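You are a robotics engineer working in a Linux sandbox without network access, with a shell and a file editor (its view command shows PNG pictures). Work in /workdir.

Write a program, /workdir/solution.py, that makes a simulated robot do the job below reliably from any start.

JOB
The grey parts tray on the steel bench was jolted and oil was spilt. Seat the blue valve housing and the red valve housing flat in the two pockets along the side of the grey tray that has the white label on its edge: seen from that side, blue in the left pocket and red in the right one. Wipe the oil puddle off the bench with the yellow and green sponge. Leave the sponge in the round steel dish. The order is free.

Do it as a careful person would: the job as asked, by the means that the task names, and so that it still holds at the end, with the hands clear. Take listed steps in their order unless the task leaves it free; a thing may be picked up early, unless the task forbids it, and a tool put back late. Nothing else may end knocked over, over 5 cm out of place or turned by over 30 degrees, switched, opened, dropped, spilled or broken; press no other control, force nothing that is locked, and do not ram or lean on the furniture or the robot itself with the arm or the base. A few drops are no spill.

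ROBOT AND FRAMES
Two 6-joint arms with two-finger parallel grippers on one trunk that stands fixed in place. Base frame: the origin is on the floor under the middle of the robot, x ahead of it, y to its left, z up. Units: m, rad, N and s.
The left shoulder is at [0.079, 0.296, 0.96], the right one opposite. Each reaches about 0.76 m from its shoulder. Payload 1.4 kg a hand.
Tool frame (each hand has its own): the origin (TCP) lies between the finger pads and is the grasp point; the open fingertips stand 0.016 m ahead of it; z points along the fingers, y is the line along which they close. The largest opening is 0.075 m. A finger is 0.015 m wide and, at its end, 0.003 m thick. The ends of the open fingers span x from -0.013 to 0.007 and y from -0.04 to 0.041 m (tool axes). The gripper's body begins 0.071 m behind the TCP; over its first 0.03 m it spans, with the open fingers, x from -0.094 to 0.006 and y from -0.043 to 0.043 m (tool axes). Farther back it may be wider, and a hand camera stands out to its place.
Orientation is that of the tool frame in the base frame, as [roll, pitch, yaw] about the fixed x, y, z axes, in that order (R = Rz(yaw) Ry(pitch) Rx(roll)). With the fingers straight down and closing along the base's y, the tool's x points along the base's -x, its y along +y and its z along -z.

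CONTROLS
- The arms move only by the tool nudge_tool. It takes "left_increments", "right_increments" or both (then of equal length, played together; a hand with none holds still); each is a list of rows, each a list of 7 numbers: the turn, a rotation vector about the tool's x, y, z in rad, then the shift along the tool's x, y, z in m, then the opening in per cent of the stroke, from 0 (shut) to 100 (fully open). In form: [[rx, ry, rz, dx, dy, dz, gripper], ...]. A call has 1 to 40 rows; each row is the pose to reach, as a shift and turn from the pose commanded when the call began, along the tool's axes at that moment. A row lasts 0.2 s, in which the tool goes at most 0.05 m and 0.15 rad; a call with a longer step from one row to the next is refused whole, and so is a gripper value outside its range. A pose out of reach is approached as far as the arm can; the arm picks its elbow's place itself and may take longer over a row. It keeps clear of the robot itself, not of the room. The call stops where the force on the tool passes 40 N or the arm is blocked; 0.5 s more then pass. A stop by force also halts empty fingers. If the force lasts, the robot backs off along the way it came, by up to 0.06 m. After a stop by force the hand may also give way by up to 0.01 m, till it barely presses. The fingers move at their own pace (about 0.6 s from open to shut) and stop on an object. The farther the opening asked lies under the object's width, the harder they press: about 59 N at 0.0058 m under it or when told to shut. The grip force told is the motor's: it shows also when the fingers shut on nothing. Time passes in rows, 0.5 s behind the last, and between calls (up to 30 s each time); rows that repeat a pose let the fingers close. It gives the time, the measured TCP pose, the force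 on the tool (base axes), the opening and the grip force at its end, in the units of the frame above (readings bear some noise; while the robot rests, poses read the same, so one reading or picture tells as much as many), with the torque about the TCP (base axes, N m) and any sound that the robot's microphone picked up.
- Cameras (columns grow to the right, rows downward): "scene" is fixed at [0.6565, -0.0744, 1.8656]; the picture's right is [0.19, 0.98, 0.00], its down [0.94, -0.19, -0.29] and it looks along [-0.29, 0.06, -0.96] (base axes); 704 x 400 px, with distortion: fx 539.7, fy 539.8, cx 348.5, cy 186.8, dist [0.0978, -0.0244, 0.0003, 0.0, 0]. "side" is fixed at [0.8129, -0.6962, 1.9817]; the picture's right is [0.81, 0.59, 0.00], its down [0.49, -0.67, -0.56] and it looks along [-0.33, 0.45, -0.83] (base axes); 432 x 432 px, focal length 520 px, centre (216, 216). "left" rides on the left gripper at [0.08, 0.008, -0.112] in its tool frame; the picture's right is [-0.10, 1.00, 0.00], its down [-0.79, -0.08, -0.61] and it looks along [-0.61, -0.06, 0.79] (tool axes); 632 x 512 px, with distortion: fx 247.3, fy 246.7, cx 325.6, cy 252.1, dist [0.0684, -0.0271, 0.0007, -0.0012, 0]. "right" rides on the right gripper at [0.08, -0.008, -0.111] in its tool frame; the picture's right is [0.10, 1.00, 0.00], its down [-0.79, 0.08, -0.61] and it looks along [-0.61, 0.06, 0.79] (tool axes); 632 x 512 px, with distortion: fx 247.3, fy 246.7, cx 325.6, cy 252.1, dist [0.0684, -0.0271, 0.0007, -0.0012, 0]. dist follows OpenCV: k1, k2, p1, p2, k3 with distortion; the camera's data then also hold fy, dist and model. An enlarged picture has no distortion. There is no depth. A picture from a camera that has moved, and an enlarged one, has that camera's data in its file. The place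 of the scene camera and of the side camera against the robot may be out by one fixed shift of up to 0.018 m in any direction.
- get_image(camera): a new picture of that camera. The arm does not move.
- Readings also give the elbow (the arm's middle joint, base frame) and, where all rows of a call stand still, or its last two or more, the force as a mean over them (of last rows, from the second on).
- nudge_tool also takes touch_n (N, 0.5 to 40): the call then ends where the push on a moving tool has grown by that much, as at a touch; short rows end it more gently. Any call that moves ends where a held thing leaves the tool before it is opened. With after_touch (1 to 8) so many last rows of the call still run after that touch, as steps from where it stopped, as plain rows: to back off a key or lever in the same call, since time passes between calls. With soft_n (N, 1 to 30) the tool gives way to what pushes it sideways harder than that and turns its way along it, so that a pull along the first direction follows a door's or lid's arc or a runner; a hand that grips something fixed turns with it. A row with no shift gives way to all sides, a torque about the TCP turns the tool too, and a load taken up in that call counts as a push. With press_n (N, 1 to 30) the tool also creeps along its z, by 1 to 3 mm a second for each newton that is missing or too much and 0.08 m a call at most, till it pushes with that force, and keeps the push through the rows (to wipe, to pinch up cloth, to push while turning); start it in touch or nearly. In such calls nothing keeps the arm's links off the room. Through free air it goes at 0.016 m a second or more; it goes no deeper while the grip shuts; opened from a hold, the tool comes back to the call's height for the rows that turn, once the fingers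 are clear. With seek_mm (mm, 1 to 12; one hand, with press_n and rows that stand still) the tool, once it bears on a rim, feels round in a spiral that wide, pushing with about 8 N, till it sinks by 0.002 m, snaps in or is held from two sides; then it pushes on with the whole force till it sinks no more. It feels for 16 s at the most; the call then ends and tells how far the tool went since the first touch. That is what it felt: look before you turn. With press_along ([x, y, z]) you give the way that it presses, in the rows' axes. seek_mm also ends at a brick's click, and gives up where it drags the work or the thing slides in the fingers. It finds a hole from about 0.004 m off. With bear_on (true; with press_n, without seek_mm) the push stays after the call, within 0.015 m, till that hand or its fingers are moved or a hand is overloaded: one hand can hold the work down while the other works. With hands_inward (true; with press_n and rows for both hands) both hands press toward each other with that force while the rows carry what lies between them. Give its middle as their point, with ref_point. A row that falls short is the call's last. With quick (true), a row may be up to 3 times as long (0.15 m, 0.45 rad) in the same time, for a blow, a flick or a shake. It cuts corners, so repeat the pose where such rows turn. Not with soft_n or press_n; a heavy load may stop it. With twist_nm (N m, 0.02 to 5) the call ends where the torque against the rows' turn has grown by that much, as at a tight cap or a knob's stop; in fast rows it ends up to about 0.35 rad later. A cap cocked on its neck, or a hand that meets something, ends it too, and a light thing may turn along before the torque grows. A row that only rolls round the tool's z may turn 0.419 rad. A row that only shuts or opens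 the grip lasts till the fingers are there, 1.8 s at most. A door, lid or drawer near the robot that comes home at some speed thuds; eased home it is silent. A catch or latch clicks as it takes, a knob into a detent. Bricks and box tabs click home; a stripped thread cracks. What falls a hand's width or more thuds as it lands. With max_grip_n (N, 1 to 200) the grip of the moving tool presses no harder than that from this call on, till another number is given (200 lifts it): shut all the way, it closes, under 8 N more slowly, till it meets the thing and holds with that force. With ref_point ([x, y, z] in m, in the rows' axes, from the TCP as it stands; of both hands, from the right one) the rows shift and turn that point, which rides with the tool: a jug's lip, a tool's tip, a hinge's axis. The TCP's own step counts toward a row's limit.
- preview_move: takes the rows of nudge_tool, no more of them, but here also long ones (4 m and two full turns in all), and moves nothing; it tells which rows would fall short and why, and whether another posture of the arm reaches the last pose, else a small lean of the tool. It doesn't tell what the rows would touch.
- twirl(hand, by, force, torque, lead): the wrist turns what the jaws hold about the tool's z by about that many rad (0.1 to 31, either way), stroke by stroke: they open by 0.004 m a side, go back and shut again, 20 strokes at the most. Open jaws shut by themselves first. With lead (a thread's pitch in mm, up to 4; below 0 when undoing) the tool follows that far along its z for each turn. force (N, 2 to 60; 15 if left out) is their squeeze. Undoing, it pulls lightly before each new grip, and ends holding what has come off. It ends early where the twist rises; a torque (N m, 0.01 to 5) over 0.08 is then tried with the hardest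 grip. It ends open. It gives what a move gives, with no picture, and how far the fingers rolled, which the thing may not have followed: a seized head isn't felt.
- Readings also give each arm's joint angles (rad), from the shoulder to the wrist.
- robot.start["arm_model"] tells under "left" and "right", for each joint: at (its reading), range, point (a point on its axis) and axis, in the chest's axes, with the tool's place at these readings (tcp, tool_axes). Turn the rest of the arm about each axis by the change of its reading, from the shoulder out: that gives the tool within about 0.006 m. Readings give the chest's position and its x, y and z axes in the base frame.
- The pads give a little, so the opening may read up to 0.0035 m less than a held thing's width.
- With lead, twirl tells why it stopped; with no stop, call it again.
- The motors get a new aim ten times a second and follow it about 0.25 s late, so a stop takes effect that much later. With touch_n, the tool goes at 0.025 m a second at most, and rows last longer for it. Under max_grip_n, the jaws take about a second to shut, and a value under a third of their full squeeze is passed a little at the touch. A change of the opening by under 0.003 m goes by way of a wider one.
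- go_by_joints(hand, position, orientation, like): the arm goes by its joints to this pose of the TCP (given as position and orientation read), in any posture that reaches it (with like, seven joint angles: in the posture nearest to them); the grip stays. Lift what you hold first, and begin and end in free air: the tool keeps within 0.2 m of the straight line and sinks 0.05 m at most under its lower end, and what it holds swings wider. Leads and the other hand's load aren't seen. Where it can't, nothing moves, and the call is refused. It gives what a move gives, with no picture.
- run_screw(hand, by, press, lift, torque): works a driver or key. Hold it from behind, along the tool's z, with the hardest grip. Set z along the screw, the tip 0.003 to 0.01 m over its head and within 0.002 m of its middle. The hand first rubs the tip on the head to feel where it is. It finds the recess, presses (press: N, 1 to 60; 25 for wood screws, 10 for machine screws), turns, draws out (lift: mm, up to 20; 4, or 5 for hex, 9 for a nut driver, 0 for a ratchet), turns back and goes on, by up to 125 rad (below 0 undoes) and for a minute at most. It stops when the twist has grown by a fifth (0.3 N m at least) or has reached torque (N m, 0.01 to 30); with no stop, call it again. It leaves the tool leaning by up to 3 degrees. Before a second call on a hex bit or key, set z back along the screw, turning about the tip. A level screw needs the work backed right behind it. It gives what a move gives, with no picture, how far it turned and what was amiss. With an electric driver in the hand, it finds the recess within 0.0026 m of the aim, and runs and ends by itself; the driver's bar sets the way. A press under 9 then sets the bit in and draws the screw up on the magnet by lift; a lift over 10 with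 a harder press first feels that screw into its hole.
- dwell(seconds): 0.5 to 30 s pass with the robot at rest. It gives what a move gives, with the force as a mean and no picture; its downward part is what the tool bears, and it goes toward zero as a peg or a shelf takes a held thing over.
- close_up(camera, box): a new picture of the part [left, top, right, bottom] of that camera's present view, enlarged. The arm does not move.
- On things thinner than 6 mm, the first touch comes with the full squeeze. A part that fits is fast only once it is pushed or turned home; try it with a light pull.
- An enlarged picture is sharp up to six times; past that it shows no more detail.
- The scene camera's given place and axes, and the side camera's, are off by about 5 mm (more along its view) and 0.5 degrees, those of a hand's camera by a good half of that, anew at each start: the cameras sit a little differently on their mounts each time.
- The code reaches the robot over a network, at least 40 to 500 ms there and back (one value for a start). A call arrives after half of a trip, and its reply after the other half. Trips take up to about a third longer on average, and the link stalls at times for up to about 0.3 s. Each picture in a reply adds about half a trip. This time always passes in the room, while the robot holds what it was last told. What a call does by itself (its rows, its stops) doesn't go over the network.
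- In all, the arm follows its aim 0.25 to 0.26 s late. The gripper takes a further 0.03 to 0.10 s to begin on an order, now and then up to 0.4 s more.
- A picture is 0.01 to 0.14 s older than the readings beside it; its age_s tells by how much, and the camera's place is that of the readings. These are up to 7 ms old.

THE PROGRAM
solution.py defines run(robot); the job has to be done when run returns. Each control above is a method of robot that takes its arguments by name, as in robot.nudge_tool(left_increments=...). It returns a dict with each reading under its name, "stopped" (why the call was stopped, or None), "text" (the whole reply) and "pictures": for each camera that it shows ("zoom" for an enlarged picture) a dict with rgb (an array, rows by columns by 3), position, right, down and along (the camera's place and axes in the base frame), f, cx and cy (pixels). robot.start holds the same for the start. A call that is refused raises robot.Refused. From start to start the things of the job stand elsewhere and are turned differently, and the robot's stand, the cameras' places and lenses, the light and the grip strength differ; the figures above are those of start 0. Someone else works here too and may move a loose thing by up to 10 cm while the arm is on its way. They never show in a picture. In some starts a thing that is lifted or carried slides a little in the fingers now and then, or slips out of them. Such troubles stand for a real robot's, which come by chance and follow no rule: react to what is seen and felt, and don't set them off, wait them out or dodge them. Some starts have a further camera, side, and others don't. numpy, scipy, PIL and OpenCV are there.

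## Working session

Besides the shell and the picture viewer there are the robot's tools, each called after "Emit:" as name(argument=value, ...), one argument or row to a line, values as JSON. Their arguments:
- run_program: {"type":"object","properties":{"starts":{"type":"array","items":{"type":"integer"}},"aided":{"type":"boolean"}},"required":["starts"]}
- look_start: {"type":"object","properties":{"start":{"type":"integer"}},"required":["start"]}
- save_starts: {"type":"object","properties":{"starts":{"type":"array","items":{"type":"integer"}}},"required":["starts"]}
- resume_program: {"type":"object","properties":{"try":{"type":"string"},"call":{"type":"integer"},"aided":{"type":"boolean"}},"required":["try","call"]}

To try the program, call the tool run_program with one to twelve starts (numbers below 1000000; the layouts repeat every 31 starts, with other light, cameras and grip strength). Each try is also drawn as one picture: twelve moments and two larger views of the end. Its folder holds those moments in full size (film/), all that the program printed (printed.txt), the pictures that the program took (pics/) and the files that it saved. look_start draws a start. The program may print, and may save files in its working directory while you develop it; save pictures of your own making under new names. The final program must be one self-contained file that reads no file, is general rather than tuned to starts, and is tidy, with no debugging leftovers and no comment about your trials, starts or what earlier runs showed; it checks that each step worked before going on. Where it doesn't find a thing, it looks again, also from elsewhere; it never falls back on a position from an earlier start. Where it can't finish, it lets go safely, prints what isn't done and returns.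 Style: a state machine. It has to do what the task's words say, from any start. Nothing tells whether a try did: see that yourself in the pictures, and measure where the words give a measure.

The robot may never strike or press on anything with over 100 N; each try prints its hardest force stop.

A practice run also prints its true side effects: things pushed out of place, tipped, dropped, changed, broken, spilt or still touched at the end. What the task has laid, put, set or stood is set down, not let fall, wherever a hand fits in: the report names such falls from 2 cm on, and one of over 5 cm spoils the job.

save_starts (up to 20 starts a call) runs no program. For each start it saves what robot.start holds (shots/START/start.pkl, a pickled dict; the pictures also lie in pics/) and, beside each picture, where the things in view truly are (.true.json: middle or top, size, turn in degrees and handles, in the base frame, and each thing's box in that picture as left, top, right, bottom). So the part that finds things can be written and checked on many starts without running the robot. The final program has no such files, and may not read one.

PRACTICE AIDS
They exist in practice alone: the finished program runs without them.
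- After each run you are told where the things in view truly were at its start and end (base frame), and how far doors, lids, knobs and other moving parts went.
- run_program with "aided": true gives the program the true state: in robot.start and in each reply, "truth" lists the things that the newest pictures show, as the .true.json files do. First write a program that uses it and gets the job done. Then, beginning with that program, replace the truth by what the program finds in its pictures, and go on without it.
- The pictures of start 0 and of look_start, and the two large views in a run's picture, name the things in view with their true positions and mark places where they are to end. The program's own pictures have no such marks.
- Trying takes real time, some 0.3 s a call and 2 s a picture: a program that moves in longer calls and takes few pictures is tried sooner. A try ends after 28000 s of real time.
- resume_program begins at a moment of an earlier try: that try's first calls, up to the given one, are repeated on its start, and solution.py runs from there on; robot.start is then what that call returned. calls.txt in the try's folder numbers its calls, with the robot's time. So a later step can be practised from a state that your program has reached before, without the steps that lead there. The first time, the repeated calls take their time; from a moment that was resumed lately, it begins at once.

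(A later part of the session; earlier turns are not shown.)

```bash
cd /workdir && cat src/b_arms.py src/c_map.py
```

```text
# ---------------------------------------------------------------- arms and hands

class Setback(Exception):
    """A step did not work, so the job has to be looked over again."""


class Arm:
    """Kinematics of the six joints that move; the elbow stays well bent, as a stretched arm is erratic."""
    JOINTS = [0, 1, 3, 4, 5, 6]
    KEEP_OFF_LIMITS = np.array([0.05, 0.05, 0.72, 0.04, 0.05, 0.05])
    LEVER = 0.05

    def __init__(self, start, side):
        model = start['arm_model'][side]
        chest = frame(start['chest position'], np.transpose(start['chest axes']))
        self.home = np.array(model['at'])[self.JOINTS]
        self.limits = np.array(model['range'])[self.JOINTS].T
        self.low, self.high = self.limits + [self.KEEP_OFF_LIMITS, -self.KEEP_OFF_LIMITS]
        self.points = apply(chest, np.array(model['point'])[self.JOINTS])
        axes = np.array(model['axis'])[self.JOINTS] @ chest[:3, :3].T
        self.axes = axes / norm(axes, axis=1)[:, None]
        self.tool = chest @ frame(model['tcp'], Rotation.from_matrix(np.transpose(model['tool_axes'])).as_matrix())

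    def forward(self, angles):
        """The tool's pose, and each joint's point and axis."""
        turn, shift, points, axes = np.eye(3), np.zeros(3), [], []
        for point, axis, change in zip(self.points, self.axes, angles - self.home):
            points.append(turn @ point + shift)
            axes.append(turn @ axis)
            turn = turn @ rotation(axis * change)
            shift = points[-1] - turn @ point
        return frame(shift, turn) @ self.tool, np.array(points), np.array(axes)

    def inverse(self, pose, seed, limits=None):
        """The joint angles that come nearest to the pose; its position counts most."""
        low, high = (self.low, self.high) if limits is None else limits
        angles = np.clip(seed, low, high)
        for _ in range(25):
            reached, points, axes = self.forward(angles)
            error = np.r_[pose[:3, 3] - reached[:3, 3], self.LEVER * rotation_vector(pose[:3, :3] @ reached[:3, :3].T)]
            slopes = np.r_[np.cross(axes, reached[:3, 3] - points).T, self.LEVER * axes.T]
            for _ in range(2):
                step = np.linalg.solve(slopes.T @ slopes + 1e-5 * np.eye(6), slopes.T @ error)
                slopes[:, ((angles <= low) & (step < 0)) | ((angles >= high) & (step > 0))] = 0
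            if abs(step).max() < 1e-4:
                break
            angles = np.clip(angles + step * min(1, 0.4 / abs(step).max()), low, high)
        return angles

    def margin(self, pose):
        """How far the joints stay from their limits at the pose; negative if it is out of reach."""
        angles = self.inverse(pose, self.home)
        reached = self.forward(angles)[0]
        if distance(pose, reached) > 0.001 or angle_between(pose, reached) > 0.01:
            return -1.0
        return np.minimum(angles - self.low, self.high - angles).min()


def finger_points(opening, side):
    """Corners of a finger's cross-sections, from its root to its tip, in the tool's frame."""
    return np.array([[(x, side * (opening / 2 + y), z) for x in (far, (far + near) / 2, near) for y in (0, thickness)]
                     for z, far, near, thickness in FINGER])


def both_fingers(opening):
    return np.r_[finger_points(opening, -1), finger_points(opening, 1)].reshape(-1, 3)


def hand_points(opening):
    return np.r_[both_fingers(opening), HAND_BODY]


# Points on the gripper's body, the camera and the wrist, in the tool's frame.
HAND_BODY = np.r_[lattice((-0.094, -0.07, -0.03, 0.01), np.linspace(-0.05, 0.05, 6), [-0.071]),
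                  lattice((-0.094, 0.01), (-0.05, 0, 0.05), [-0.11]),
                  lattice((0.06, 0.105), (-0.03, 0, 0.03), (-0.095, -0.135)),
                  lattice((-0.085, -0.005), (-0.04, 0.04), (-0.15, -0.2))]


class Camera:
    """Takes pictures; `lens` is a picture that stands for the camera's whole view."""

    def __init__(self, robot, name):
        self.robot, self.name = robot, name
        self.lens = Picture(robot.start['pictures'][name])

    def picture(self, around=None):
        """A new picture: the whole view, or a close-up of the given points."""
        if around is None:
            return Picture(self.robot.get_image(camera=self.name)['pictures'][self.name])
        return Picture(self.robot.close_up(camera=self.name, box=self.lens.box_around(around))['pictures']['zoom'])


class Hand:
    """One arm with its gripper and camera.

    The motors' readings are off by a turn about the tool's point and a shift. `correct` learns
    both from what the camera sees; `pose` and all goals are in the frame of the map.
    """
    FRICTION_LAG = np.array([3.5, 12.5, 6.5, 3.5, 5.5, 4.5]) / 1000
    FULL_LAG_FROM = np.array([5, 3, 4, 10, 4, 3]) / 1000
    ROWS_A_CALL = 18

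    def __init__(self, robot, side):
        self.robot, self.side = robot, side
        self.arm, self.camera = Arm(robot.start, side), Camera(robot, side)
        self.turn_error, self.shift_error, self.doubt = np.eye(3), np.zeros(3), 0.04
        self.load, self.in_hand = None, None
        self.wanted_opening = FULL_OPENING
        self.read(robot.start)
        self.lead = np.zeros(6)
        self.mount, self.mount_error = inv(self.reading) @ self.camera.lens.pose, self.find_mount_error()
        self.sign = 1 if side == 'left' else -1
        self.parking = tool_pose((0.22, 0.48 * self.sign, 1.0), 0.8 * self.sign)

    def find_mount_error(self):
        """How the camera sits off its given place, from where it shows the open fingers."""
        lens, shifts, spread = self.camera.lens, (0, -0.005, 0.005), np.repeat([0.003, 0.004], 3)
        fits = [refine(lens, OPEN_FINGERS, self.reading @ frame(shift), self.reading, spread, lens.eye, 0.004)
                for shift in lattice(shifts, shifts, shifts)]
        best = max(fits, key=lambda fit: fit.support)
        return inv(best.pose) @ self.reading if best.support > 0.7 else np.eye(4)

    def read(self, reply):
        def value(name):
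            return reply[f'{self.side}_{name}']

        self.reading = frame(value('position'), Rotation.from_euler('xyz', value('orientation')).as_matrix())
        self.angles = self.arm.inverse(self.reading, np.array(value('joint angles'))[Arm.JOINTS], self.arm.limits)
        self.opening, self.squeeze = value('opening'), value('grasp_force')

    @property
    def pose(self):
        return frame(self.reading[:3, 3] + self.shift_error, self.turn_error @ self.reading[:3, :3])

    @property
    def load_pose(self):
        return self.pose @ self.in_hand

    def as_read(self, pose):
        return frame(pose[:3, 3] - self.shift_error, self.turn_error.T @ pose[:3, :3])

    def correct(self, correction):
        pose = correction @ self.pose
        self.shift_error = pose[:3, 3] - self.reading[:3, 3]
        self.turn_error = Rotation.from_matrix(pose[:3, :3] @ self.reading[:3, :3].T).as_matrix()
        self.doubt = 0.018

    def forget_errors(self):
        self.turn_error, self.shift_error[2], self.doubt = np.eye(3), 0, 0.04

    def margin(self, pose):
        """The joints' margin at the pose, both as the motors read it and as the hand truly leans."""
        as_read = self.as_read(pose)
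        margin = self.arm.margin(as_read)
        return margin if margin < 0 else min(margin, self.arm.margin(frame(as_read[:3, 3], pose[:3, :3])))

    def holding(self, pose):
        """The tool's pose that puts the load at this pose."""
        return pose @ inv(self.in_hand)

    def picture(self, around=None):
        self.camera.lens.pose = self.pose @ self.mount_error @ self.mount
        picture = self.camera.picture(around)
        picture.pose = self.pose @ self.mount_error @ inv(self.reading) @ picture.pose
        for side in (-1, 1):
            finger = finger_points(self.opening, side)
            for part in (finger[:5], finger[4:]):
                picture.hide(apply(self.pose, part.reshape(-1, 3)))
        picture.hide(apply(self.pose, lattice((-0.094, 0.008), (-0.055, 0.055), (-0.071, -0.13))))
        return picture

    def row(self, change):
        per_cent = 100 * self.wanted_opening / FULL_OPENING
        return [float(value) for value in (*rotation_vector(change[:3, :3]), *change[:3, 3], per_cent)]

    def send(self, rows, **options):
        """Returns whether all rows were played."""
        reply = self.robot.nudge_tool(**{f'{self.side}_increments': rows}, **options)
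        self.read(reply)
        stop = reply['stopped']
        if stop:
            self.lead = np.zeros(6)
        if self.load is not None and (self.opening < 0.012 or self.squeeze < 2):
            name, self.load = self.load.name, None
            raise Setback(f'the {name} is not in the fingers')
        if stop and 'held thing' not in stop:
            raise Setback(f'the {self.side} hand was stopped: {stop}')
        return not stop

    def follow(self, poses, **options):
        """Pass through poses as read, aiming each joint ahead by what its friction makes it lag."""
        angles, aim = self.angles, self.angles + self.lead
        origin = last = self.arm.forward(aim)[0]
        rows, recent = [], 0
        for pose in poses:
            step = self.arm.inverse(pose, angles) - angles
            angles, recent = angles + step, 0.7 * recent + step
            lag = self.FRICTION_LAG * np.tanh(recent / self.FULL_LAG_FROM)
            goal = self.arm.forward(angles + lag)[0]
            pieces = int(max(distance(last, goal) / 0.045, angle_between(last, goal) / 0.135)) + 1
            parts = np.linspace(aim, angles + lag, pieces + 1)[1:]
            rows += [self.row(inv(origin) @ self.arm.forward(part)[0]) for part in parts]
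            aim, last = angles + lag, goal
        played = self.send(rows, **options)
        if played:
            short = angles - self.angles
            self.lead = lag + 0.5 * short * min(1, 0.02 / (abs(short).max() + 1e-9))
        return played

    def move(self, goal, stride=0.03, within=None, **options):
        """Go straight to the goal, or as near as the arm can, and correct till within that distance."""
        goal = self.as_read(goal)
        path = tool_path(self.reading, goal, stride)[1:]
        while len(path) > self.ROWS_A_CALL:
            self.follow(path[:self.ROWS_A_CALL], **options)
            path = tool_path(self.reading, goal, stride)[1:][-(len(path) - self.ROWS_A_CALL):]
        for _ in range(4):
            played = self.follow(path, **options)
            nearest = self.arm.forward(self.arm.inverse(goal, self.angles))[0]
            if played and (within is None or miss(self.reading, nearest) < within):
                break
            if played and self.reading[2, 3] > nearest[2, 3] + 0.014:
                raise Setback(f'something holds the {self.side} hand up')
            path = tool_path(self.reading, goal, stride)[1:]

    def rub(self, goal, force):
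        """Go to the goal and back, pressing down with this force."""
        path = tool_path(self.reading, self.as_read(goal), max(0.01, distance(self.pose, goal) / 16))
        down = [float(value) for value in -UP @ self.pose[:3, :3]]
        self.follow(path[1:] + path[-2::-1], press_n=force, press_along=down)

    def set_opening(self, opening, **options):
        self.wanted_opening = opening
        self.send([self.row(np.eye(4))], **options)

    def grip(self, shape, in_hand, opening, force):
        self.load, self.in_hand = shape, in_hand
        self.set_opening(opening, max_grip_n=force)

    def release(self, opening):
        self.load = None
        self.set_opening(opening)


# ---------------------------------------------------------------- the map of the bench

@dataclass
class Block:
    """An upright obstacle with rounded corners that stands on the bench; hollow if it has a wall."""
    pose: np.ndarray
    size: tuple
    radius: float = 0.0
    wall: float = np.inf

    def gaps(self, points):
        """The distance of each point from the block, negative inside it."""
        local = apply(inv(self.pose), points)
        past = abs(local[:, :2]) - np.array(self.size[:2]) / 2 + self.radius
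        beside = norm(np.maximum(past, 0), axis=1) + np.minimum(past.max(axis=1), 0) - self.radius
        beside = np.maximum(beside, -beside - self.wall)
        above = local[:, 2] - self.size[2]
        return np.where((beside > 0) & (above > 0), np.hypot(beside, above), np.maximum(beside, above))


def clearance(blocks, points):
    """The least distance of the points from the bench and the blocks."""
    return min([points[:, 2].min() - BENCH] + [block.gaps(points).min() for block in blocks])


class Map:
    """Where the things of the job, the oil and the other things within the hands' range are."""

    def __init__(self):
        self.things, self.others, self.oil = {}, [], None

    def __getitem__(self, shape):
        return self.things[shape]

    def __contains__(self, shape):
        return shape in self.things

    def missing(self):
        return [shape for shape, postures in POSTURES.items() if self.things.keys().isdisjoint(postures)]

    def complete(self):
        return not self.missing() and self.oil is not None

    def forget(self, *shapes):
        for shape in shapes:
            self.things.pop(shape, None)

    def place(self, shape, pose):
        """Note a thing's pose; what lies in it goes along."""
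        for other in [other for other in self.things if self.base_of(other) is shape]:
            self.things[other] = pose @ inv(self[shape]) @ self[other]
        self.things[shape] = pose

    def base_at(self, shape, pose):
        """The tray or the dish, if the shape at this pose would lie on it."""
        for base in (TRAY, DISH):
            if shape not in (TRAY, DISH) and base in self:
                if Block(self[base], (*base.size[:2], 1), base.radius).gaps(apply(pose, shape.corners())).min() < -0.003:
                    return base
        return None

    def base_of(self, shape):
        return self.base_at(shape, self[shape])

    def showing(self, shape, pose):
        """The shape without its lower edges where they are sunk in the tray or the dish."""
        base = self.base_at(shape, pose)
        if base and pose[2, 3] < BENCH + base.size[2]:
            return replace(shape, edges=shape.edges[shape.edges[:, 0, 2] > 0.01])
        return shape

    def pocket(self, housing):
        """The pose of the housing when it is seated."""
        return self[TRAY] @ level(-POCKET_X, POCKET_Y if housing is BLUE else -POCKET_Y, POCKET_FLOOR, np.pi / 2)

    def in_pocket(self, housing, pose):
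        """Whether the housing at this pose has all its lower corners down in its pocket."""
        pocket = self.pocket(housing)
        highest = apply(inv(pocket) @ pose, housing.corners())[::2, 2].max()
        return sideways(pose, pocket) < 0.006 and highest < 0.0048

    def blanks(self):
        """The poses of the two other housings, which fill the tray's far pockets."""
        if TRAY not in self:
            return []
        return [self[TRAY] @ level(POCKET_X, y, POCKET_FLOOR, np.pi / 2) for y in (-POCKET_Y, POCKET_Y)]

    def blocks(self, *but):
        blocks = [Block(pose, shape.size, shape.radius) for shape, pose in self.things.items() if shape not in (DISH, *but)]
        if DISH in self:
            blocks.append(Block(self[DISH], DISH.size, DISH.radius, wall=0.012))
            blocks.append(Block(self[DISH], (*DISH.size[:2], DISH_FLOOR), DISH.radius))
        return blocks + [Block(pose, BLUE.size) for pose in self.blanks()] + self.others

    def solids(self, *but, margin=0.002):
        """The corners of the things, to mask them in pictures."""
        return [apply(pose, shape.corners(margin)) for shape, pose in self.things.items() if shape not in but]

    def free_spots(self, shape):
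        """Places amid the known things, hence on the bench, with room for the shape at any turn."""
        known = np.concatenate(self.solids())
        low, high = known.min(axis=0) + 0.04, known.max(axis=0) - 0.04
        spots = lattice(np.arange(low[0], high[0], 0.02), np.arange(low[1], high[1], 0.02), [BENCH + 0.005])
        room = np.min([block.gaps(spots) for block in self.blocks(shape)], axis=0)
        if self.oil is not None:
            room = np.minimum(room, norm(spots[:, None] - self.oil[::5], axis=2).min(axis=1) + 0.015)
        return spots[room > norm(shape.size[:2]) / 2 + 0.02, :2]

    def note_others(self, picture):
        """Outline the green tray with its parts and the tall teal code reader."""
        self.others = []
        for tint, seen_at, height, least_area in ((green, 0.016, 0.045, 0.004), (teal, 0.155, 0.17, 0.001)):
            view, seen, places = picture.top_view(WORK_AREA[0], WORK_AREA[1] + (0.1, 0), BENCH + seen_at, 0.003)
            for patch in patches(seen & (tint(*view.transpose(2, 0, 1)) > 0.4), places, least_area):
                middle, size, degrees = cv2.minAreaRect(patch[:, :2].astype(np.float32))
                self.others.append(Block(level(*middle, BENCH, np.radians(degrees)), (*size, height)))
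```

```bash
cd /workdir && cat src/a_vision.py
```

```text
"""Seat two valve housings in the grey tray, wipe up the oil and leave the sponge in the dish.

The fixed camera maps the bench. Each grasp and each set-down is then steered by the
camera of the hand that does it, by fitting the outline of the thing to the picture.
Poses are 4 x 4 matrices in the frame of that map; lengths are in m, angles in rad.
"""
from collections import Counter
from contextlib import suppress
from copy import copy
from dataclasses import dataclass, field, replace
from enum import Enum, auto
from functools import lru_cache
from itertools import product
from typing import Callable

import cv2
import numpy as np
from numpy.linalg import inv, norm
from scipy.spatial.transform import Rotation

BENCH = 0.8
UP = np.array([0.0, 0.0, 1.0])
FINGERS_DOWN = np.diag([-1.0, 1.0, -1.0])
FULL_OPENING = 0.075
WORK_AREA = np.array([[0.24, -0.62], [0.76, 0.56]])


# ---------------------------------------------------------------- geometry

def rotation(vector):
    return cv2.Rodrigues(np.asarray(vector, float))[0]


def rotation_vector(matrix):
    return Rotation.from_matrix(matrix).as_rotvec()


def frame(position=(0, 0, 0), axes=np.eye(3)):
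    pose = np.eye(4)
    pose[:3, :3], pose[:3, 3] = axes, position
    return pose


def level(x, y, z, yaw):
    return frame((x, y, z), rotation(yaw * UP))


def apply(pose, points):
    return np.asarray(points) @ pose[:3, :3].T + pose[:3, 3]


def shifted(pose, shift):
    return frame(shift) @ pose


def raised(pose, height):
    return shifted(pose, height * UP)


def perturbed(pose, change, pivot):
    """The pose turned by change[:3] about the pivot and shifted by change[3:]."""
    axes = rotation(change[:3])
    return frame(pivot - axes @ pivot + change[3:], axes) @ pose


def yaw_of(pose):
    return np.arctan2(pose[1, 0], pose[0, 0])


def tilt_of(pose):
    return np.arccos(np.clip(pose[2, 2], -1, 1))


def wrapped(angle, period=2 * np.pi):
    return (angle + period / 2) % period - period / 2


def distance(a, b):
    return norm(a[:3, 3] - b[:3, 3])


def sideways(a, b):
    return norm(a[:2, 3] - b[:2, 3])


def miss(a, b):
    """The distance between two poses, with their difference in height counted by half."""
    return np.hypot(sideways(a, b), (a[2, 3] - b[2, 3]) / 2)


def angle_between(a, b):
    return norm(rotation_vector(a[:3, :3] @ b[:3, :3].T))


def tool_pose(position, yaw, lean=(0, 0, 0)):
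    """Fingers down, then leaned by a rotation vector, then turned about the vertical."""
    return frame(position, rotation(yaw * UP) @ rotation(lean) @ FINGERS_DOWN)


def tool_path(start, goal, stride):
    """Poses along the straight line; the yaw never goes round the back, where the wrist cannot."""
    ends = []
    for pose in (start, goal):
        yaw = np.arctan2(-pose[0, 1], pose[1, 1])
        ends.append(np.r_[pose[:3, 3], yaw, rotation_vector(rotation(-yaw * UP) @ pose[:3, :3] @ FINGERS_DOWN)])
    count = int(max(distance(start, goal) / stride, norm(ends[1][3:] - ends[0][3:]) / 0.1)) + 1
    return [tool_pose(row[:3], row[3], row[4:]) for row in np.linspace(*ends, count + 1)]


def lattice(*axes):
    return np.array(list(product(*axes)), float)


def outline(length, width, radius, centre=(0, 0, 0), spacing=0.003):
    """Evenly spaced points on a level rounded rectangle, and their outward normals."""
    angles = (np.arange(64) + 0.5) * np.pi / 32
    rays = np.c_[np.cos(angles), np.sin(angles)]
    loop = np.sign(rays) * [length / 2 - radius, width / 2 - radius] + radius * rays
    loop = np.r_[loop, loop[:1]]
    sides = np.diff(loop, axis=0)
    lengths = norm(sides, axis=1)
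    run = np.r_[0, np.cumsum(lengths)]
    count = max(8, int(run[-1] / spacing))
    places = (np.arange(count) + 0.5) * run[-1] / count
    side = np.searchsorted(run, places) - 1
    along = sides[side] / lengths[side, None]
    points = loop[side] + along * (places - run[side])[:, None]
    return np.c_[points, np.zeros(count)] + centre, np.c_[along[:, 1], -along[:, 0], np.zeros(count)]


# ---------------------------------------------------------------- what the things look like

def ramp(value, low, high):
    return np.clip((value - low) / (high - low), 0, 1)


def red(r, g, b):
    return ramp((r - np.maximum(g, b)) / (r + 15), 0.15, 0.35) * ramp((b - g) / (r + 15), -0.25, -0.15)


def blue(r, g, b):
    return ramp((b - r) / (b + 15), 0.08, 0.2) * ramp((b - g) / (b + 15), -0.03, 0.03)


def green(r, g, b):
    return ramp((g - np.maximum(r, b)) / (g + 15), 0.03, 0.09)


def yellow(r, g, b):
    return ramp((np.minimum(r, g) - b) / (g + 15), 0.2, 0.35)


def green_or_yellow(r, g, b):
    return np.maximum(green(r, g, b), yellow(r, g, b))


def teal(r, g, b):
    return ramp((np.minimum(g, b) - r) / (g + 15), 0.2, 0.35) * ramp(abs(b - g) / (g + 15), 0.3, 0.2)


def grey(r, g, b):
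    top = np.maximum(np.maximum(r, g), b)
    return ramp((top - np.minimum(np.minimum(r, g), b)) / (top + 15), 0.3, 0.15)


def any_colour(r, g, b):
    return np.ones_like(r)


def oily(r, g, b):
    return ramp((np.minimum(r, g) - b) / (g + 15), 0.03, 0.09) * ramp(abs(r - g) / (g + 15), 0.14, 0.08)


# The faces along a level edge, each as the outward and the upward part of its normal.
WALL, INNER_WALL, TOP, UNDERSIDE, SKYLINE = (1, 0), (-1, 0), (0, 1), (0, -1), (-1, 0.3)


def edge_ring(length, width, radius, centre, faces, spacing=0.003):
    """Edge rows [point, tangent, two normals]: an edge shows when one of its faces looks at the camera."""
    points, outward = outline(length, width, radius, centre, spacing)
    normals = [out * outward + up * UP for out, up in (faces[0], faces[-1])]
    return np.stack([points, np.cross(UP, outward), *normals], axis=1)


@dataclass(eq=False)
class Shape:
    """A thing as the cameras see it, in a frame at the middle of its underside.

    tint is the colour of its top; skin, for a thing that stands out, that of all its faces;
    walls that of its sides, where it differs from the top's. rolls counts the quarter turns
    about its length by which it is tipped over.
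    """
    name: str
    size: tuple
    radius: float
    edges: np.ndarray
    tint: Callable
    yaws: np.ndarray
    skin: Callable = None
    walls: Callable = None
    rolls: int = 0
    inside: np.ndarray = field(init=False)
    outside: np.ndarray = field(init=False)

    def __post_init__(self):
        length, width, height = self.size
        self.inside = lattice(np.linspace(-0.33, 0.33, 5) * length, np.linspace(-0.33, 0.33, 4) * width, [height])
        self.outside = outline(length + 0.03, width + 0.03, 0.015, (0, 0, height), 0.015)[0]

    @property
    def top(self):
        return self.size[2] * UP

    def corners(self, margin=0.0):
        length, width, height = self.size
        return lattice([-length / 2 - margin, length / 2 + margin], [-width / 2 - margin, width / 2 + margin], [0, height])

    def visible_edges(self, pose, eye):
        edges = self.edges @ pose[:3, :3].T
        points = edges[:, 0] + pose[:3, 3]
        sight = eye - points
        sight /= norm(sight, axis=1)[:, None]
        shown = np.einsum('nkc,nc->nk', edges[:, 2:], sight).max(axis=1) > 0.15
        return points[shown], edges[shown, 1]


def make_housing(name, tint, rolls):
    """The housing, tipped over by so many quarter turns; its holes tell which face is up."""
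    forms = [((0.060, 0.028, 0.022), 0.0035), ((0.060, 0.022, 0.028), 0.001)] * 2
    holes = ([(0.0124, 0.0133, 0.002), (0.0046, 0.0243, -0.007), (0.0046, -0.0243, 0.007)], [(0.011, -0.009, 0.002)],
             [(0.0046, 0.0243, 0.007), (0.0046, -0.0243, -0.007)], [(0.011, -0.009, -0.002)])
    size, radius = forms[rolls]
    faces = []
    for face in range(4) if rolls % 2 else (0, 2):
        (length, width, height), corner = forms[face]
        rings = [edge_ring(length, width, corner, (0, 0, height / 2), [WALL, TOP], 0.002)]
        rings += [edge_ring(bore, bore, bore / 2, (x, y, height / 2), [TOP], 0.002 if face == 0 else 0.0007)
                  for bore, x, y in holes[face]]
        faces.append(np.concatenate(rings) @ rotation(((rolls - face) * np.pi / 2, 0, 0)).T)
    edges = np.concatenate(faces)
    edges[:, 0, 2] += size[2] / 2
    return Shape(name, size, radius, edges, tint, np.radians(np.arange(0, 360, 10)), tint, rolls=rolls)


def make_tray():
    """Its label is on the -x side; seen from there, +y is on the left. Two other housings fill the far pockets."""
    size, radius = (0.144, 0.190, 0.016), 0.003
    rings = [edge_ring(*size[:2], radius, (0, 0, z), [WALL, face], 0.004) for z, face in ((size[2], TOP), (0, UNDERSIDE))]
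    for y in (-POCKET_Y, POCKET_Y):
        rings.append(edge_ring(0.034, 0.066, 0.005, (-POCKET_X, y, size[2]), [TOP]))
        rings.append(edge_ring(0.034, 0.066, 0.005, (-POCKET_X, y, POCKET_FLOOR), [INNER_WALL]))
        rings.append(edge_ring(0.034, 0.066, 0.005, (POCKET_X, y, size[2]), [WALL]))
        rings.append(edge_ring(0.028, 0.060, 0.0035, (POCKET_X, y, POCKET_FLOOR + 0.022), [SKYLINE]))
    return Shape('grey tray', size, radius, np.concatenate(rings), grey, np.radians(np.arange(-90, 90, 3)))


def make_sponge():
    """Where a wall faces the camera, the seam under the green pad shows better than the pad's soft rim."""
    size, radius = (0.095, 0.065, 0.032), 0.009
    rim = edge_ring(0.094, 0.064, radius, (0, 0, 0.0305), [SKYLINE])
    seam = edge_ring(0.094, 0.064, radius, (0, 0, 0.0265), [WALL])
    foot = edge_ring(0.093, 0.063, radius, (0, 0, 0.002), [WALL], 0.005)
    yaws = np.radians(np.arange(0, 180, 7.5))
    return Shape('sponge', size, radius, np.r_[rim, seam, foot], green, yaws, green_or_yellow, yellow)


def make_dish():
    rim = edge_ring(0.150, 0.150, 0.075, (0, 0, 0.042), [TOP])
    floor = edge_ring(0.125, 0.125, 0.0625, (0, 0, DISH_FLOOR), [INNER_WALL], 0.004)
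    return Shape('steel dish', (0.150, 0.150, 0.042), 0.075, np.r_[rim, floor], any_colour, np.zeros(1))


def make_open_fingers():
    """The outline of both fingers as the hand's camera sees it, in the tool's frame."""
    z = np.arange(-0.030, 0.0125, 0.0015)
    far, near, thickness = (np.interp(z, FINGER[:, 0], FINGER[:, k]) for k in (1, 2, 3))
    inner = np.c_[far, np.full_like(z, FULL_OPENING / 2), z]
    outer = np.c_[near, FULL_OPENING / 2 + thickness, z]
    tip = np.linspace((0.007, FULL_OPENING / 2 + 0.0005, 0.0125), (0.007, FULL_OPENING / 2 + 0.002, 0.0125), 4)
    edges = []
    for line, side in product((inner, outer, tip), (-1, 1)):
        points = line * [1, side, 1]
        tangents = np.gradient(points, axis=0)
        facing = np.broadcast_to([0.6, 0, -0.8], points.shape)
        edges.append(np.stack([points, tangents / norm(tangents, axis=1)[:, None], facing, facing], axis=1))
    return Shape('fingers', (0.02, FULL_OPENING, 0.016), 0, np.concatenate(edges), any_colour, np.zeros(1))


# Cross-sections of a finger in the tool's frame: z, least x, greatest x, thickness behind the pad.
FINGER = np.array([[-0.071, -0.0600, 0.007, 0.0230], [-0.050, -0.0550, 0.007, 0.0230],
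                   [-0.035, -0.0435, 0.007, 0.0180], [-0.026, -0.0360, 0.007, 0.0132],
                   [-0.020, -0.0310, 0.007, 0.0100], [-0.012, -0.0240, 0.007, 0.0078],
                   [-0.003, -0.0186, 0.007, 0.0054], [0.0095, -0.0110, 0.007, 0.0030],
                   [0.0125, -0.0075, 0.007, 0.0024], [0.0160, -0.0010, 0.002, 0.0020]])
POCKET_X, POCKET_Y, POCKET_FLOOR = 0.036, 0.047, 0.008
DISH_FLOOR = 0.014
BLUE, *TIPPED_BLUE = (make_housing('blue housing', blue, rolls) for rolls in range(4))
RED, *TIPPED_RED = (make_housing('red housing', red, rolls) for rolls in range(4))
TRAY = make_tray()
SPONGE = make_sponge()
DISH = make_dish()
OPEN_FINGERS = make_open_fingers()
POSTURES = {TRAY: [TRAY], DISH: [DISH], SPONGE: [SPONGE], BLUE: [BLUE, *TIPPED_BLUE], RED: [RED, *TIPPED_RED]}
BASES = dict.fromkeys(POSTURES[BLUE] + POSTURES[RED], TRAY) | {SPONGE: DISH}


# ---------------------------------------------------------------- pictures

class Picture:
    """A camera's picture with its place; `hidden` marks the pixels that are not to be used."""

    def __init__(self, data):
        self.pose = frame(data['position'], Rotation.from_matrix(np.c_[data['right'], data['down'], data['along']]).as_matrix())
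        self.focal = np.array([data['f'], data.get('fy', data['f'])])
        self.centre = np.array([data['cx'], data['cy']])
        self.dist = np.asarray(data.get('dist', np.zeros(5)), float)
        rgb = data['rgb'].astype(np.float32)
        self.hidden = np.zeros(rgb.shape[:2], np.uint8)
        some = rgb[::4, ::4].reshape(-1, 3)
        plain = some[(some.min(axis=1) > 0.55 * some.max(axis=1)) & (some.min(axis=1) > 50) & (some.max(axis=1) < 250)]
        cast = np.median(plain / plain.mean(axis=1)[:, None], axis=0) if len(plain) else 1.0
        clipped = ramp(rgb.min(axis=2, keepdims=True), 235, 250)
        self.rgb = cv2.GaussianBlur((rgb / (cast + clipped * (1 - cast))).astype(np.float32), (0, 0), 0.7)

    @property
    def eye(self):
        return self.pose[:3, 3]

    def pixels(self, points):
        local = (np.asarray(points) - self.eye) @ self.pose[:3, :3]
        ray = np.clip(local[..., :2] / np.maximum(local[..., 2:], 1e-3), -1.8, 1.8)
        k1, k2, p1, p2, k3 = self.dist
        x, y = ray[..., 0], ray[..., 1]
        r2 = np.minimum(x * x + y * y, 3.0)
        gain = 1 + r2 * (k1 + r2 * (k2 + r2 * k3))
        bent = np.stack([x * gain + 2 * p1 * x * y + p2 * (r2 + 2 * x * x),
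                         y * gain + 2 * p2 * x * y + p1 * (r2 + 2 * y * y)], axis=-1)
        return bent * self.focal + self.centre

    def sample(self, pixels):
        """The colours at a 2-D array of pixels, and whether each is in plain view."""
        pixels = pixels.astype(np.float32)
        colours = cv2.remap(self.rgb, pixels, None, cv2.INTER_LINEAR, borderMode=cv2.BORDER_REPLICATE)
        hidden = cv2.remap(self.hidden, pixels, None, cv2.INTER_NEAREST, borderValue=1)
        return colours, hidden == 0

    def colours(self, points):
        """The colours of those points that are in plain view."""
        colours, seen = self.sample(self.pixels(points)[None])
        return colours[seen]

    def share(self, tint, points):
        """How much of the visible points has the tint."""
        colours = self.colours(points)
        return float(tint(*colours.T).mean()) if len(colours) else 0.0

    def box_around(self, points):
        """The part of the picture that shows the points, for a close-up."""
        pixels, size = self.pixels(points), np.array(self.hidden.shape[::-1])
        low = np.clip(pixels.min(axis=0), 0, size - 60)
        return [int(value) for value in (*low, *np.clip(pixels.max(axis=0), low + 60, size))]

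    def without(self, *solids):
        """The same picture with these solids, each given by its corners, masked as well."""
        picture = copy(self)
        picture.hidden = self.hidden.copy()
        for corners in solids:
            picture.hide(corners)
        return picture

    def hide(self, points, margin=2):
        hull = cv2.convexHull(np.round(self.pixels(points)).astype(np.int32))
        cv2.fillConvexPoly(self.hidden, hull, 1)
        cv2.polylines(self.hidden, [hull], True, 1, 2 * margin + 1)

    def top_view(self, low, high, height, step):
        """The plane at this height seen from straight above: colours, visibility and places."""
        xs, ys = np.meshgrid(np.arange(low[0], high[0], step), np.arange(low[1], high[1], step), indexing='ij')
        places = np.stack([xs, ys, np.full_like(xs, height)], axis=-1)
        return *self.sample(self.pixels(places)), places

    def onto_plane(self, points, height):
        rays = points - self.eye
        return self.eye + rays * (height - self.eye[2]) / np.minimum(rays[..., 2:], -1e-3)


# ---------------------------------------------------------------- fitting shapes to pictures

@dataclass
class Fit:
    """A pose, with the share of the edges that the picture bears out and the share of the right colour."""
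    pose: np.ndarray
    support: float
    colour: float

    @property
    def score(self):
        return self.support + 0.5 * self.colour

    @property
    def good(self):
        return self.support > 0.6 and self.colour > 0.35


def edge_maps(view, seen, directions=8):
    """For each direction of an edge's normal, how strong an edge lies near each cell."""
    shade = cv2.GaussianBlur(np.log(view + 25), (0, 0), 0.8)
    along_x, along_y = np.gradient(shade, axis=(0, 1))
    usable = cv2.erode(seen.astype(np.uint8), np.ones((5, 5))) > 0
    maps = []
    for angle in np.arange(directions) * np.pi / directions:
        across = norm(along_x * np.cos(angle) + along_y * np.sin(angle), axis=2)
        aslant = norm(along_y * np.cos(angle) - along_x * np.sin(angle), axis=2)
        strength = np.maximum(across - aslant, 0)
        maps.append(cv2.GaussianBlur(np.where(usable, strength / (strength + 0.05), 0.12).astype(np.float32), (0, 0), 1.0))
    return maps


def search(picture, shape, guesses, low, high, step, keep):
    """Slide each guessed pose over the area from low to high; return the best few matches."""
    height = apply(guesses[0], shape.corners())[:, 2].max()
    pad = int((0.8 * max(shape.size) + 0.03) / step)
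    view, seen, places = picture.top_view(low - pad * step, high + pad * step, height, step)
    maps = edge_maps(view, seen)
    tint = np.where(seen, shape.tint(*view.transpose(2, 0, 1)), 0.3 if shape.skin else 1).astype(np.float32)
    rows, columns = seen.shape[0] - 2 * pad, seen.shape[1] - 2 * pad

    def mean_over(layers, points, middle):
        cells = np.clip(np.round((points - middle)[:, :2] / step).astype(int) + pad, 0, 2 * pad)
        total = np.zeros((rows, columns), np.float32)
        for layer, (i, j) in zip(layers, cells):
            total += layer[i:i + rows, j:j + columns]
        return total / len(cells)

    matches = []
    for guess in guesses:
        points, tangents = shape.visible_edges(guess, picture.eye)
        on_top = np.flatnonzero(apply(inv(guess), points)[:, 2] > 0.7 * shape.size[2])
        on_top = on_top[::1 + len(on_top) // 150]
        if not len(on_top):
            continue
        points, tangents = points[on_top], tangents[on_top]
        middle = picture.onto_plane(apply(guess, shape.top), height)
        normals = np.round(np.arctan2(tangents[:, 0], -tangents[:, 1]) * len(maps) / np.pi).astype(int) % len(maps)
        score = mean_over([maps[k] for k in normals], picture.onto_plane(points, height), middle)
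        for spots, weight in ((shape.inside, 0.5), (shape.outside, -0.4 * bool(shape.skin))):
            if weight:
                score += weight * mean_over([tint] * len(spots), picture.onto_plane(apply(guess, spots), height), middle)
        i, j = np.unravel_index(score.argmax(), score.shape)
        depth = (picture.eye[2] - apply(guess, shape.top)[2]) / (picture.eye[2] - height)
        matches.append((score[i, j], shifted(guess, (places[i + pad, j + pad] - middle) * depth)))
    matches.sort(key=lambda match: -match[0])
    return [pose for _, pose in matches[:keep]]


def nearest_edges(picture, points, tangents, span, skin):
    """Look across each edge point, about span pixels each way, for an edge that has the skin's colour beside it.

    Returns the pixels, their normals, how far along the normal the edge lies, its strength
    (0 to 1) and whether the point is in plain view.
    """
    pixels = picture.pixels(points)
    along = picture.pixels(points + 1e-4 * tangents) - pixels
    along /= norm(along, axis=1)[:, None] + 1e-12
    normals = along[:, ::-1] * [1, -1]
    offsets = np.arange(-np.ceil(2 * span) - 2, np.ceil(2 * span) + 2.1, 0.5)
    line = pixels[:, None] + offsets[None, :, None] * normals[:, None]
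    strips = [picture.sample(line + k * along[:, None]) for k in (-1.5, 0, 1.5)]
    profile, seen = sum(strip[0] for strip in strips) / 3, strips[1][1]
    slope = norm(profile[:, 2:] - profile[:, :-2], axis=2)
    before, here, after = slope[:, :-2], slope[:, 1:-1], slope[:, 2:]
    contrast = here / (norm(profile[:, 2:-2], axis=2) + 40)
    strength = contrast ** 2 / (contrast ** 2 + 0.02 ** 2) * ((here >= before) & (here > after) & seen[:, :-4] & seen[:, 4:])
    if skin:
        strength *= cv2.dilate(skin(*profile.transpose(2, 0, 1)), np.ones((1, 9)))[:, 2:-2]
    places = offsets[2:-2] + 0.25 * np.clip((after - before) / (2 * here - before - after + 1e-6), -1, 1)
    best = (strength * contrast ** 0.3 * np.exp(-0.5 * (places / span) ** 2)).argmax(axis=1)
    each, middle = np.arange(len(points)), len(offsets) // 2
    return pixels, normals, places[each, best], strength[each, best], seen[:, middle - 3:middle + 4].all(axis=1)


def refine(picture, shape, start, prior, spread, pivot, slack=0.003):
    """Pull the shape's edges onto those of the picture, from a start up to slack metres off.

    spread holds the standard deviations of the turn (about the pivot) and shift from the prior.
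    """
    step = start @ inv(prior)
    change = np.r_[rotation_vector(step[:3, :3]), apply(step, pivot) - pivot]
    scale = picture.focal[0] / norm(start[:3, 3] - picture.eye)
    finest = max(1.0, 0.0005 * scale)
    for span in np.r_[np.geomspace(max(slack * scale, 1.5), finest, 7), finest, finest]:
        pose = perturbed(prior, change, pivot)
        points, tangents = shape.visible_edges(pose, picture.eye)
        if len(points) < 10:
            return Fit(pose, 0, 0)
        pixels, normals, gaps, strength, seen = nearest_edges(picture, points, tangents, span, shape.skin)
        local = apply(inv(pose), points)
        nudged = [picture.pixels(apply(perturbed(prior, change + 1e-5 * unit, pivot), local)) for unit in np.eye(6)]
        slopes = np.stack([((moved - pixels) * normals).sum(axis=1) for moved in nudged], axis=1) / 1e-5
        update = np.zeros(6)
        for _ in range(3):
            weights = seen * strength / (1 + ((gaps - slopes @ update) / (0.6 * span)) ** 2) ** 2 / span ** 2
            update = np.linalg.solve(slopes.T @ (weights[:, None] * slopes) + np.diag(spread ** -2.0),
                                     slopes.T @ (weights * gaps) - change / spread ** 2)
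        change = change + update
    pose = perturbed(prior, change, pivot)
    support = (seen * strength * np.exp(-0.5 * (gaps / finest) ** 2)).sum() / max(seen.sum(), 20)
    colour = picture.share(shape.tint, apply(pose, shape.inside))
    if shape.skin:
        colour -= picture.share(shape.tint, apply(pose, shape.outside))
    foot, sight = seen & (local[:, 2] < 0.005), picture.eye - pose[:3, 3]
    if shape.walls and foot.any() and sight[2] < 0.9 * norm(sight):
        colour *= ramp(picture.share(shape.walls, apply(pose, local[foot] + 0.012 * UP)), 0.05, 0.3)
    return Fit(pose, support, colour)


def match(picture, shape, guesses, low, high, spread, step=0.002):
    """The few best fits of the shape within the area, best first."""
    fits = [refine(picture, shape, pose, pose, spread, apply(pose, shape.top), 2.5 * step)
            for pose in search(picture, shape, guesses, low, high, step, 3 + len(guesses) // 20)]
    return sorted(fits, key=lambda fit: -fit.score)


def patches(mask, places, least_area):
    """The connected patches of a top view's mask, each as an array of places, largest first."""
    cell = norm(places[0, 1] - places[0, 0]) ** 2
    count, labels, stats, _ = cv2.connectedComponentsWithStats(mask.astype(np.uint8))
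    large = [k for k in range(1, count) if stats[k, cv2.CC_STAT_AREA] * cell >= least_area]
    return sorted((places[labels == k] for k in large), key=len, reverse=True)


def oil_patches(picture, low, high, least_area):
    """The oil-coloured patches that are a little darker and clearly yellower than the steel round them.

    A patch that runs out of the area does not count, as the floor past the bench's edge has much the same colour.
    """
    view, seen, places = picture.top_view(low, high, BENCH, 0.002)
    view = cv2.GaussianBlur(view, (0, 0), 0.8)
    bright = view[..., 1] > 0.5 * np.median(view[seen][:, 1]) if seen.any() else seen
    found = []
    for patch in patches(seen & bright & (oily(*view.transpose(2, 0, 1)) > 0.5), places, least_area):
        hull = cv2.convexHull(patch[:, :2].astype(np.float32))[:, 0]
        rays = outline(1, 1, 0.5, spacing=0.1)[1]
        around = picture.colours(np.c_[hull[(hull @ rays[:, :2].T).argmax(axis=0)], np.full(len(rays), BENCH)] + 0.01 * rays)
        colour = np.median(picture.colours(patch), axis=0)
        steel = around[grey(*around.T) - oily(*around.T) > 0.5]
        enclosed = np.minimum(hull - low, high - hull).min() > 0.004 and np.ptp(hull, axis=0).max() < 0.2
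        if enclosed and len(steel) > 0.4 * len(rays) and np.mean(around[:, 1] < 0.6 * colour[1]) < 0.15:
            r, g, b = colour / (np.median(steel, axis=0) + 1)
            if g > 0.6 and b / g < 0.9 and abs(r / g - 1) < 0.1:
                found.append(patch)
    return found


def shows_label(picture, tray):
    """Whether the middle of the tray's -x wall is much whiter than the rest of that wall."""
    def brightness(ys):
        points = apply(tray, lattice([-TRAY.size[0] / 2], ys, np.linspace(0.004, 0.012, 5)))
        return picture.sample(picture.pixels(points)[None])[0].min(axis=2)

    beside = np.linspace(0.045, 0.08, 8)
    return np.percentile(brightness(np.linspace(-0.022, 0.022, 30)), 70) > 1.4 * np.median(brightness(np.r_[beside, -beside]))
```

```bash
cd /workdir && ls runs | tail -20 && ls runs/035_start205 && cat runs/035_start205/printed.txt | tail -20 && sed -n 296,308p src/d_job.py && ls dev && cat dev/hooks.py dev/resume_shim.py dev/peek.py
```

```text
034_start181
034_start182
034_start183
034_start184
035_start185
035_start186
035_start187
035_start188
035_start189
035_start190
035_start191
035_start198
035_start202
035_start205
035_start209
035_start213
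036_start205
037_start205
038_start205
039_start205
calls.txt
film
film.png
pics
printed.txt
solution.py
Not done: the sponge is not in the dish

def plan_grasp(hand, shape, bench, ways, stations):
    """The cheapest of the ways that is in reach, clear and in view and can bring the thing to one pose of each station."""
    best, blocks, foot = Plan(hand, shape), bench.blocks(shape), apply(bench[shape], shape.corners()[::2])
    for grasp in ways:
        if grasp.cost >= best.cost:
            break
        tool = bench[shape] @ grasp.tool
        gap = clearance(blocks, apply(tool, hand_points(grasp.opening)))
        sight_lines = np.linspace(foot, (tool @ hand.mount)[:3, 3], 20)[1:8].reshape(-1, 3)
        view_blocked = bench.base_of(shape) is None and clearance(blocks, sight_lines) < 0
        cost = grasp.cost + 4000 * max(0, 0.009 - gap) + 45 * view_blocked + 3 * angle_between(tool, hand.pose)
        if gap > 0.002 and cost < best.cost and (cost := cost + reach_cost(hand, tool)) < best.cost:
a_vision_v0.py
b_find.py
b_one.py
b_show.py
b_truth.py
base.py
bench_truth.pkl
build.sh
core.py
core_prev.py
ends.py
err0.py
fing.py
fing2.py
hooks.py
kin.py
lg.sh
m.py
oil_clean.py
oil_pics.py
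oil_sheet.py
oil_view.py
p_drag.py
peek.py
probe_head.py
puddles.pkl
resume_shim.py
sab2.py
sheet.py
speck.py
st.sh
sub.py
t34.py
t_178.py
t_178b.py
t_205.py
t_dish.py
t_err.py
t_faces.py
t_faces2.py
t_far.py
t_far2.py
t_fing.py
t_floor.py
t_floor2.py
t_floor3.py
t_floor4.py
t_holes.py
t_id2.py
t_ident.py
t_meas.py
t_meas2.py
t_mount.py
t_oil.py
t_oil2.py
t_plan.py
t_plan2.py
t_plan3.py
t_pud.py
t_pud3.py
t_pudr.py
t_roll.py
t_scene.py
t_servo.py
t_servo2.py
t_spg.py
t_vant.py
t_wall.py
tip.py
truth.py
zmiss.py


# ======== dev hooks
import time as _time, traceback as _tb, builtins as _bi, pickle as _pk
np.set_printoptions(precision=4, suppress=True, linewidth=220)
_LOG = open('log.txt', 'w'); _N = [0]; _T = [0.0]; _CALLS = [0]
def _log(*a):
    _bi.print(f'[{_CALLS[0]:3d} {_T[0]:6.1f}]', *a, file=_LOG, flush=True)
def print(*a):
    _bi.print(*a); _log('PRINT', *a)
def _ps(p):
    return f'({p[0,3]*1000:.1f},{p[1,3]*1000:.1f},{p[2,3]*1000:.1f}) yaw{np.degrees(yaw_of(p)):.1f} tilt{min(np.degrees(tilt_of(p)),180-np.degrees(tilt_of(p))):.1f}'
def _draw(p, shape, pose, tag):
    im = np.clip(p.rgb, 0, 255).astype(np.uint8).copy(); im[p.hidden > 0] = im[p.hidden > 0] * 0.6 + np.array([0, 0, 50])
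    if pose is not None:
        for u in p.pixels(shape.visible_edges(pose, p.eye)[0]):
            cv2.circle(im, tuple(np.round(u * 16).astype(int).tolist()), 14, (255, 0, 255), -1, cv2.LINE_AA, 4)
    _N[0] += 1
    cv2.imwrite(f'f{_CALLS[0]:03d}_{_N[0]:02d}_{tag}.jpg', im[..., ::-1])
def _wrap(owner, name):
    def deco(f):
        old = getattr(owner, name) if not isinstance(owner, dict) else owner[name]
        def new(*a, **k): return f(old, *a, **k)
        if isinstance(owner, dict): owner[name] = new
        else: setattr(owner, name, new)
    return deco
_LASTFITS = []
@_wrap(globals(), 'match')
def _(old, *a, **k):
    r = old(*a, **k); _LASTFITS[:] = r; return r
@_wrap(globals(), 'best_near')
def _(old, picture, shape, guesses, reach, spread):
    f = old(picture, shape, guesses, reach, spread); g = f or (_LASTFITS[0] if _LASTFITS else None)
    _log('   fit', shape.name, shape.rolls or '', reach, 'OK ' if f else 'BAD', g and f's{g.support:.2f} c{g.colour:.2f} {_ps(g.pose)}')
    if spread is not FROM_AFAR or f is None:
        _draw(picture, shape, g and g.pose, shape.name.split()[0] + ('' if f else '_BAD'))
    return f
@_wrap(Eyes, 'sight_load')
def _(old, self, hand, picture):
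    before = hand.in_hand; hid = picture.hidden.copy()
    try: old(self, hand, picture)
    finally:
        d = hand.in_hand @ inv(before); after = picture.hidden; picture.hidden = hid
        g = refine(picture, hand.load, hand.load_pose, hand.load_pose, ANY_LEAN, hand.pose[:3, 3], 0.001)
        _log('   load', f's{g.support:.2f} c{g.colour:.2f}', _ps(hand.load_pose), 'inhand', (hand.in_hand[:3, 3] * 1000).round(1), 'dturn', np.degrees(rotation_vector(d[:3, :3])).round(1))
        if abs(d[:3, 3]).max() > 0.0015 or hand.load is SPONGE or g.support < 0.7: _draw(picture, hand.load, hand.load_pose, 'load')
        picture.hidden = after
@_wrap(Hand, 'correct')
def _(old, self, c):
    old(self, c); _log('   err', self.side, (self.shift_error * 1000).round(1), np.degrees(rotation_vector(self.turn_error)).round(1))
@_wrap(Hand, 'follow')
def _(old, self, poses, **o):
    try: return old(self, poses, **o)
    finally:
        g = poses[-1]; _log(' move', self.side, len(poses), _ps(self.pose), 'miss', ((self.reading - g)[:3, 3] * 1000).round(1), round(np.degrees(angle_between(self.reading, g)), 1), 'F', self._r[self.side + '_force'], 'open', self.opening, self._r[self.side + '_grasp_force'], o or '', self._r.get('stopped') or '')
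@_wrap(Hand, 'set_opening')
def _(old, self, *a, **o):
    try: old(self, *a, **o)
    finally: _log(' grip', a, self.opening, self._r[self.side + '_grasp_force'], _ps(self.pose), self._r.get('stopped') or '')
@_wrap(Hand, 'read')
def _(old, self, reply):
    self._r = reply; _T[0] = reply['clock']; old(self, reply)
@_wrap(Job, 'plan_for')
def _(old, self, shape):
    t = _time.process_time(); p = old(self, shape); g = p.grasp; pose = self.bench[shape]
    _log('   plan', p.hand.side, shape.name, shape.rolls or '', _ps(pose), g and f'tool {_ps(pose @ g.tool)} open {g.opening:.3f} base {g.cost:.1f}', round(p.cost, 1), 'RELAY' * p.relay, '' if p.pull is None else f'HOOK {norm(p.pull):.3f}', f'{_time.process_time()-t:.1f}s'); return p
@_wrap(Eyes, 'survey')
def _(old, self):
    r = old(self)
    for s, p in self.bench.things.items(): _log('   map', s.name, s.rolls, _ps(p))
    _log('   others', [(b.pose[:2, 3].round(3).tolist(), np.round(b.size, 3).tolist()) for b in self.bench.others])
    if self.bench.oil is not None: _log('   oil', len(self.bench.oil), self.bench.oil.min(0)[:2], self.bench.oil.max(0)[:2])
    return r
@_wrap(Eyes, 'oil_near')
def _(old, self, camera, puddle):
    r = old(self, camera, puddle); _log('   oilnear', getattr(camera, 'name', 'hand'), len(puddle), len(r), *((r.min(0)[:2], r.max(0)[:2]) if len(r) else ())); return r
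@_wrap(globals(), 'oil_patches')
def _(old, picture, low, high, least):
    r = old(picture, low, high, least)
    if least < 1e-4:
        v, seen, _p = picture.top_view(low, high, BENCH, 0.001); im = np.clip(v, 0, 255).astype(np.uint8); im[~seen] //= 2; m = im.copy()
        for q in r:
            for u in q: cv2.circle(m, (int((u[1] - low[1]) * 1000), int((u[0] - low[0]) * 1000)), 1, (255, 0, 255), -1)
        _N[0] += 1; cv2.imwrite(f'f{_CALLS[0]:03d}_{_N[0]:02d}_oil.jpg', np.vstack([im, m])[..., ::-1])
    return r
def _dump(kind, self, hand, picture, shape, **more):
    _N[0] += 1; _pk.dump(dict(rgb=np.clip(picture.rgb, 0, 255).astype(np.uint8), hidden=picture.hidden, pose=picture.pose, focal=picture.focal, centre=picture.centre, dist=picture.dist, hand=hand.pose, shape=shape.name, things={s.name: p for s, p in self.bench.things.items()}, **more), open(f'{kind}{_CALLS[0]:03d}_{_N[0]:02d}.pkl', 'wb'))
@_wrap(Eyes, 'find')
def _(old, self, hand, picture, shape, wide):
    _dump('w' if wide else 'c', self, hand, picture, shape); return old(self, hand, picture, shape, wide)
@_wrap(Eyes, 'sight_load')
def _(old, self, hand, picture):
    _dump('l', self, hand, picture, hand.load, in_hand=hand.in_hand); return old(self, hand, picture)
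@_wrap(Map, 'in_pocket')
def _(old, self, h, pose):
    r = old(self, h, pose); q = inv(self.pocket(h)) @ pose
    if sideways(pose, self.pocket(h)) < 0.02: _log('   inpocket', r, (q[:3, 3] * 1000).round(1), 'corner', round(apply(q, h.corners())[::2, 2].max() * 1000, 1), 'tilt', round(np.degrees(tilt_of(q)), 1))
    return r
@_wrap(globals(), 'shows_label')
def _(old, picture, tray):
    def b(ys): return picture.sample(picture.pixels(apply(tray, lattice([-TRAY.size[0] / 2], ys, np.linspace(0.004, 0.012, 5))))[None])[0].min(axis=2)
    e = np.linspace(0.045, 0.08, 8); _log('   label', np.percentile(b(np.linspace(-0.022, 0.022, 30)), 70) / np.median(b(np.r_[e, -e])))
    return old(picture, tray)
for _s in State:
    if hasattr(Job, _s.name.lower()):
        @_wrap(Job, _s.name.lower())
        def _(old, self, _s=_s):
            _log('STATE', _s.name, self.plan and self.plan.shape.name); return old(self)
class _Counting:
    def __init__(s, r): s._r = r
    def __getattr__(s, n):
        v = getattr(s._r, n)
        if n in ('start', 'Refused'): return v
        def call(**k):
            _CALLS[0] += 1
            r = v(**k)
            if 'truth' in r:
                _log('   truth', [(t['name'][:6], t.get('centre'), t.get('yaw'), t.get('tilt')) for t in r['truth'] if 'centre' in t and t['centre'][0] < 0.7])
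            return r
        return call
_run = run
def run(robot):
    t = _time.process_time()
    try: _run(_Counting(robot))
    except Exception: print(_tb.format_exc()[-1500:])
    print('calls', _CALLS[0], 'clock', _T[0], 'cpu', round(_time.process_time() - t))

# ======== dev: fill in robot.start when resuming
import pickle as _pk2
class _Resumed:
    def __init__(s, r):
        s._r = r; s.start = dict(r.start); print('start keys', [k for k in r.start if k in ('arm_model', 'pictures', 'chest position')], list(r.start.get('pictures', {})))
        pics = dict(s.start.get('pictures') or {})
        for name in ('scene', 'side', 'left', 'right'):
            try: pics[name] = r.get_image(camera=name)['pictures'][name]
            except r.Refused: pass
        s.start['pictures'] = pics
    def __getattr__(s, n): return getattr(s._r, n)
_run2 = run
def run(robot):
    robot.nudge_tool(left_increments=[[0, 0, 0, 0, 0, 0, 100]] * 4)
    _run2(_Resumed(robot))
def run(robot):
    s = robot.start
    print('right', s['right_position'], s['right_orientation'], 'open', s['right_opening'], 'F', s['right_force'], s['right_grasp_force'])
    r = robot.get_image(camera='right'); robot.close_up(camera='scene', box=[90, 20, 290, 180])
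    for t in r.get('truth', []):
        if 'sponge' in t['name'] or 'dish' in t['name']: print({k: v for k, v in t.items() if k in ('name', 'centre', 'yaw', 'tilt', 'top')})
```

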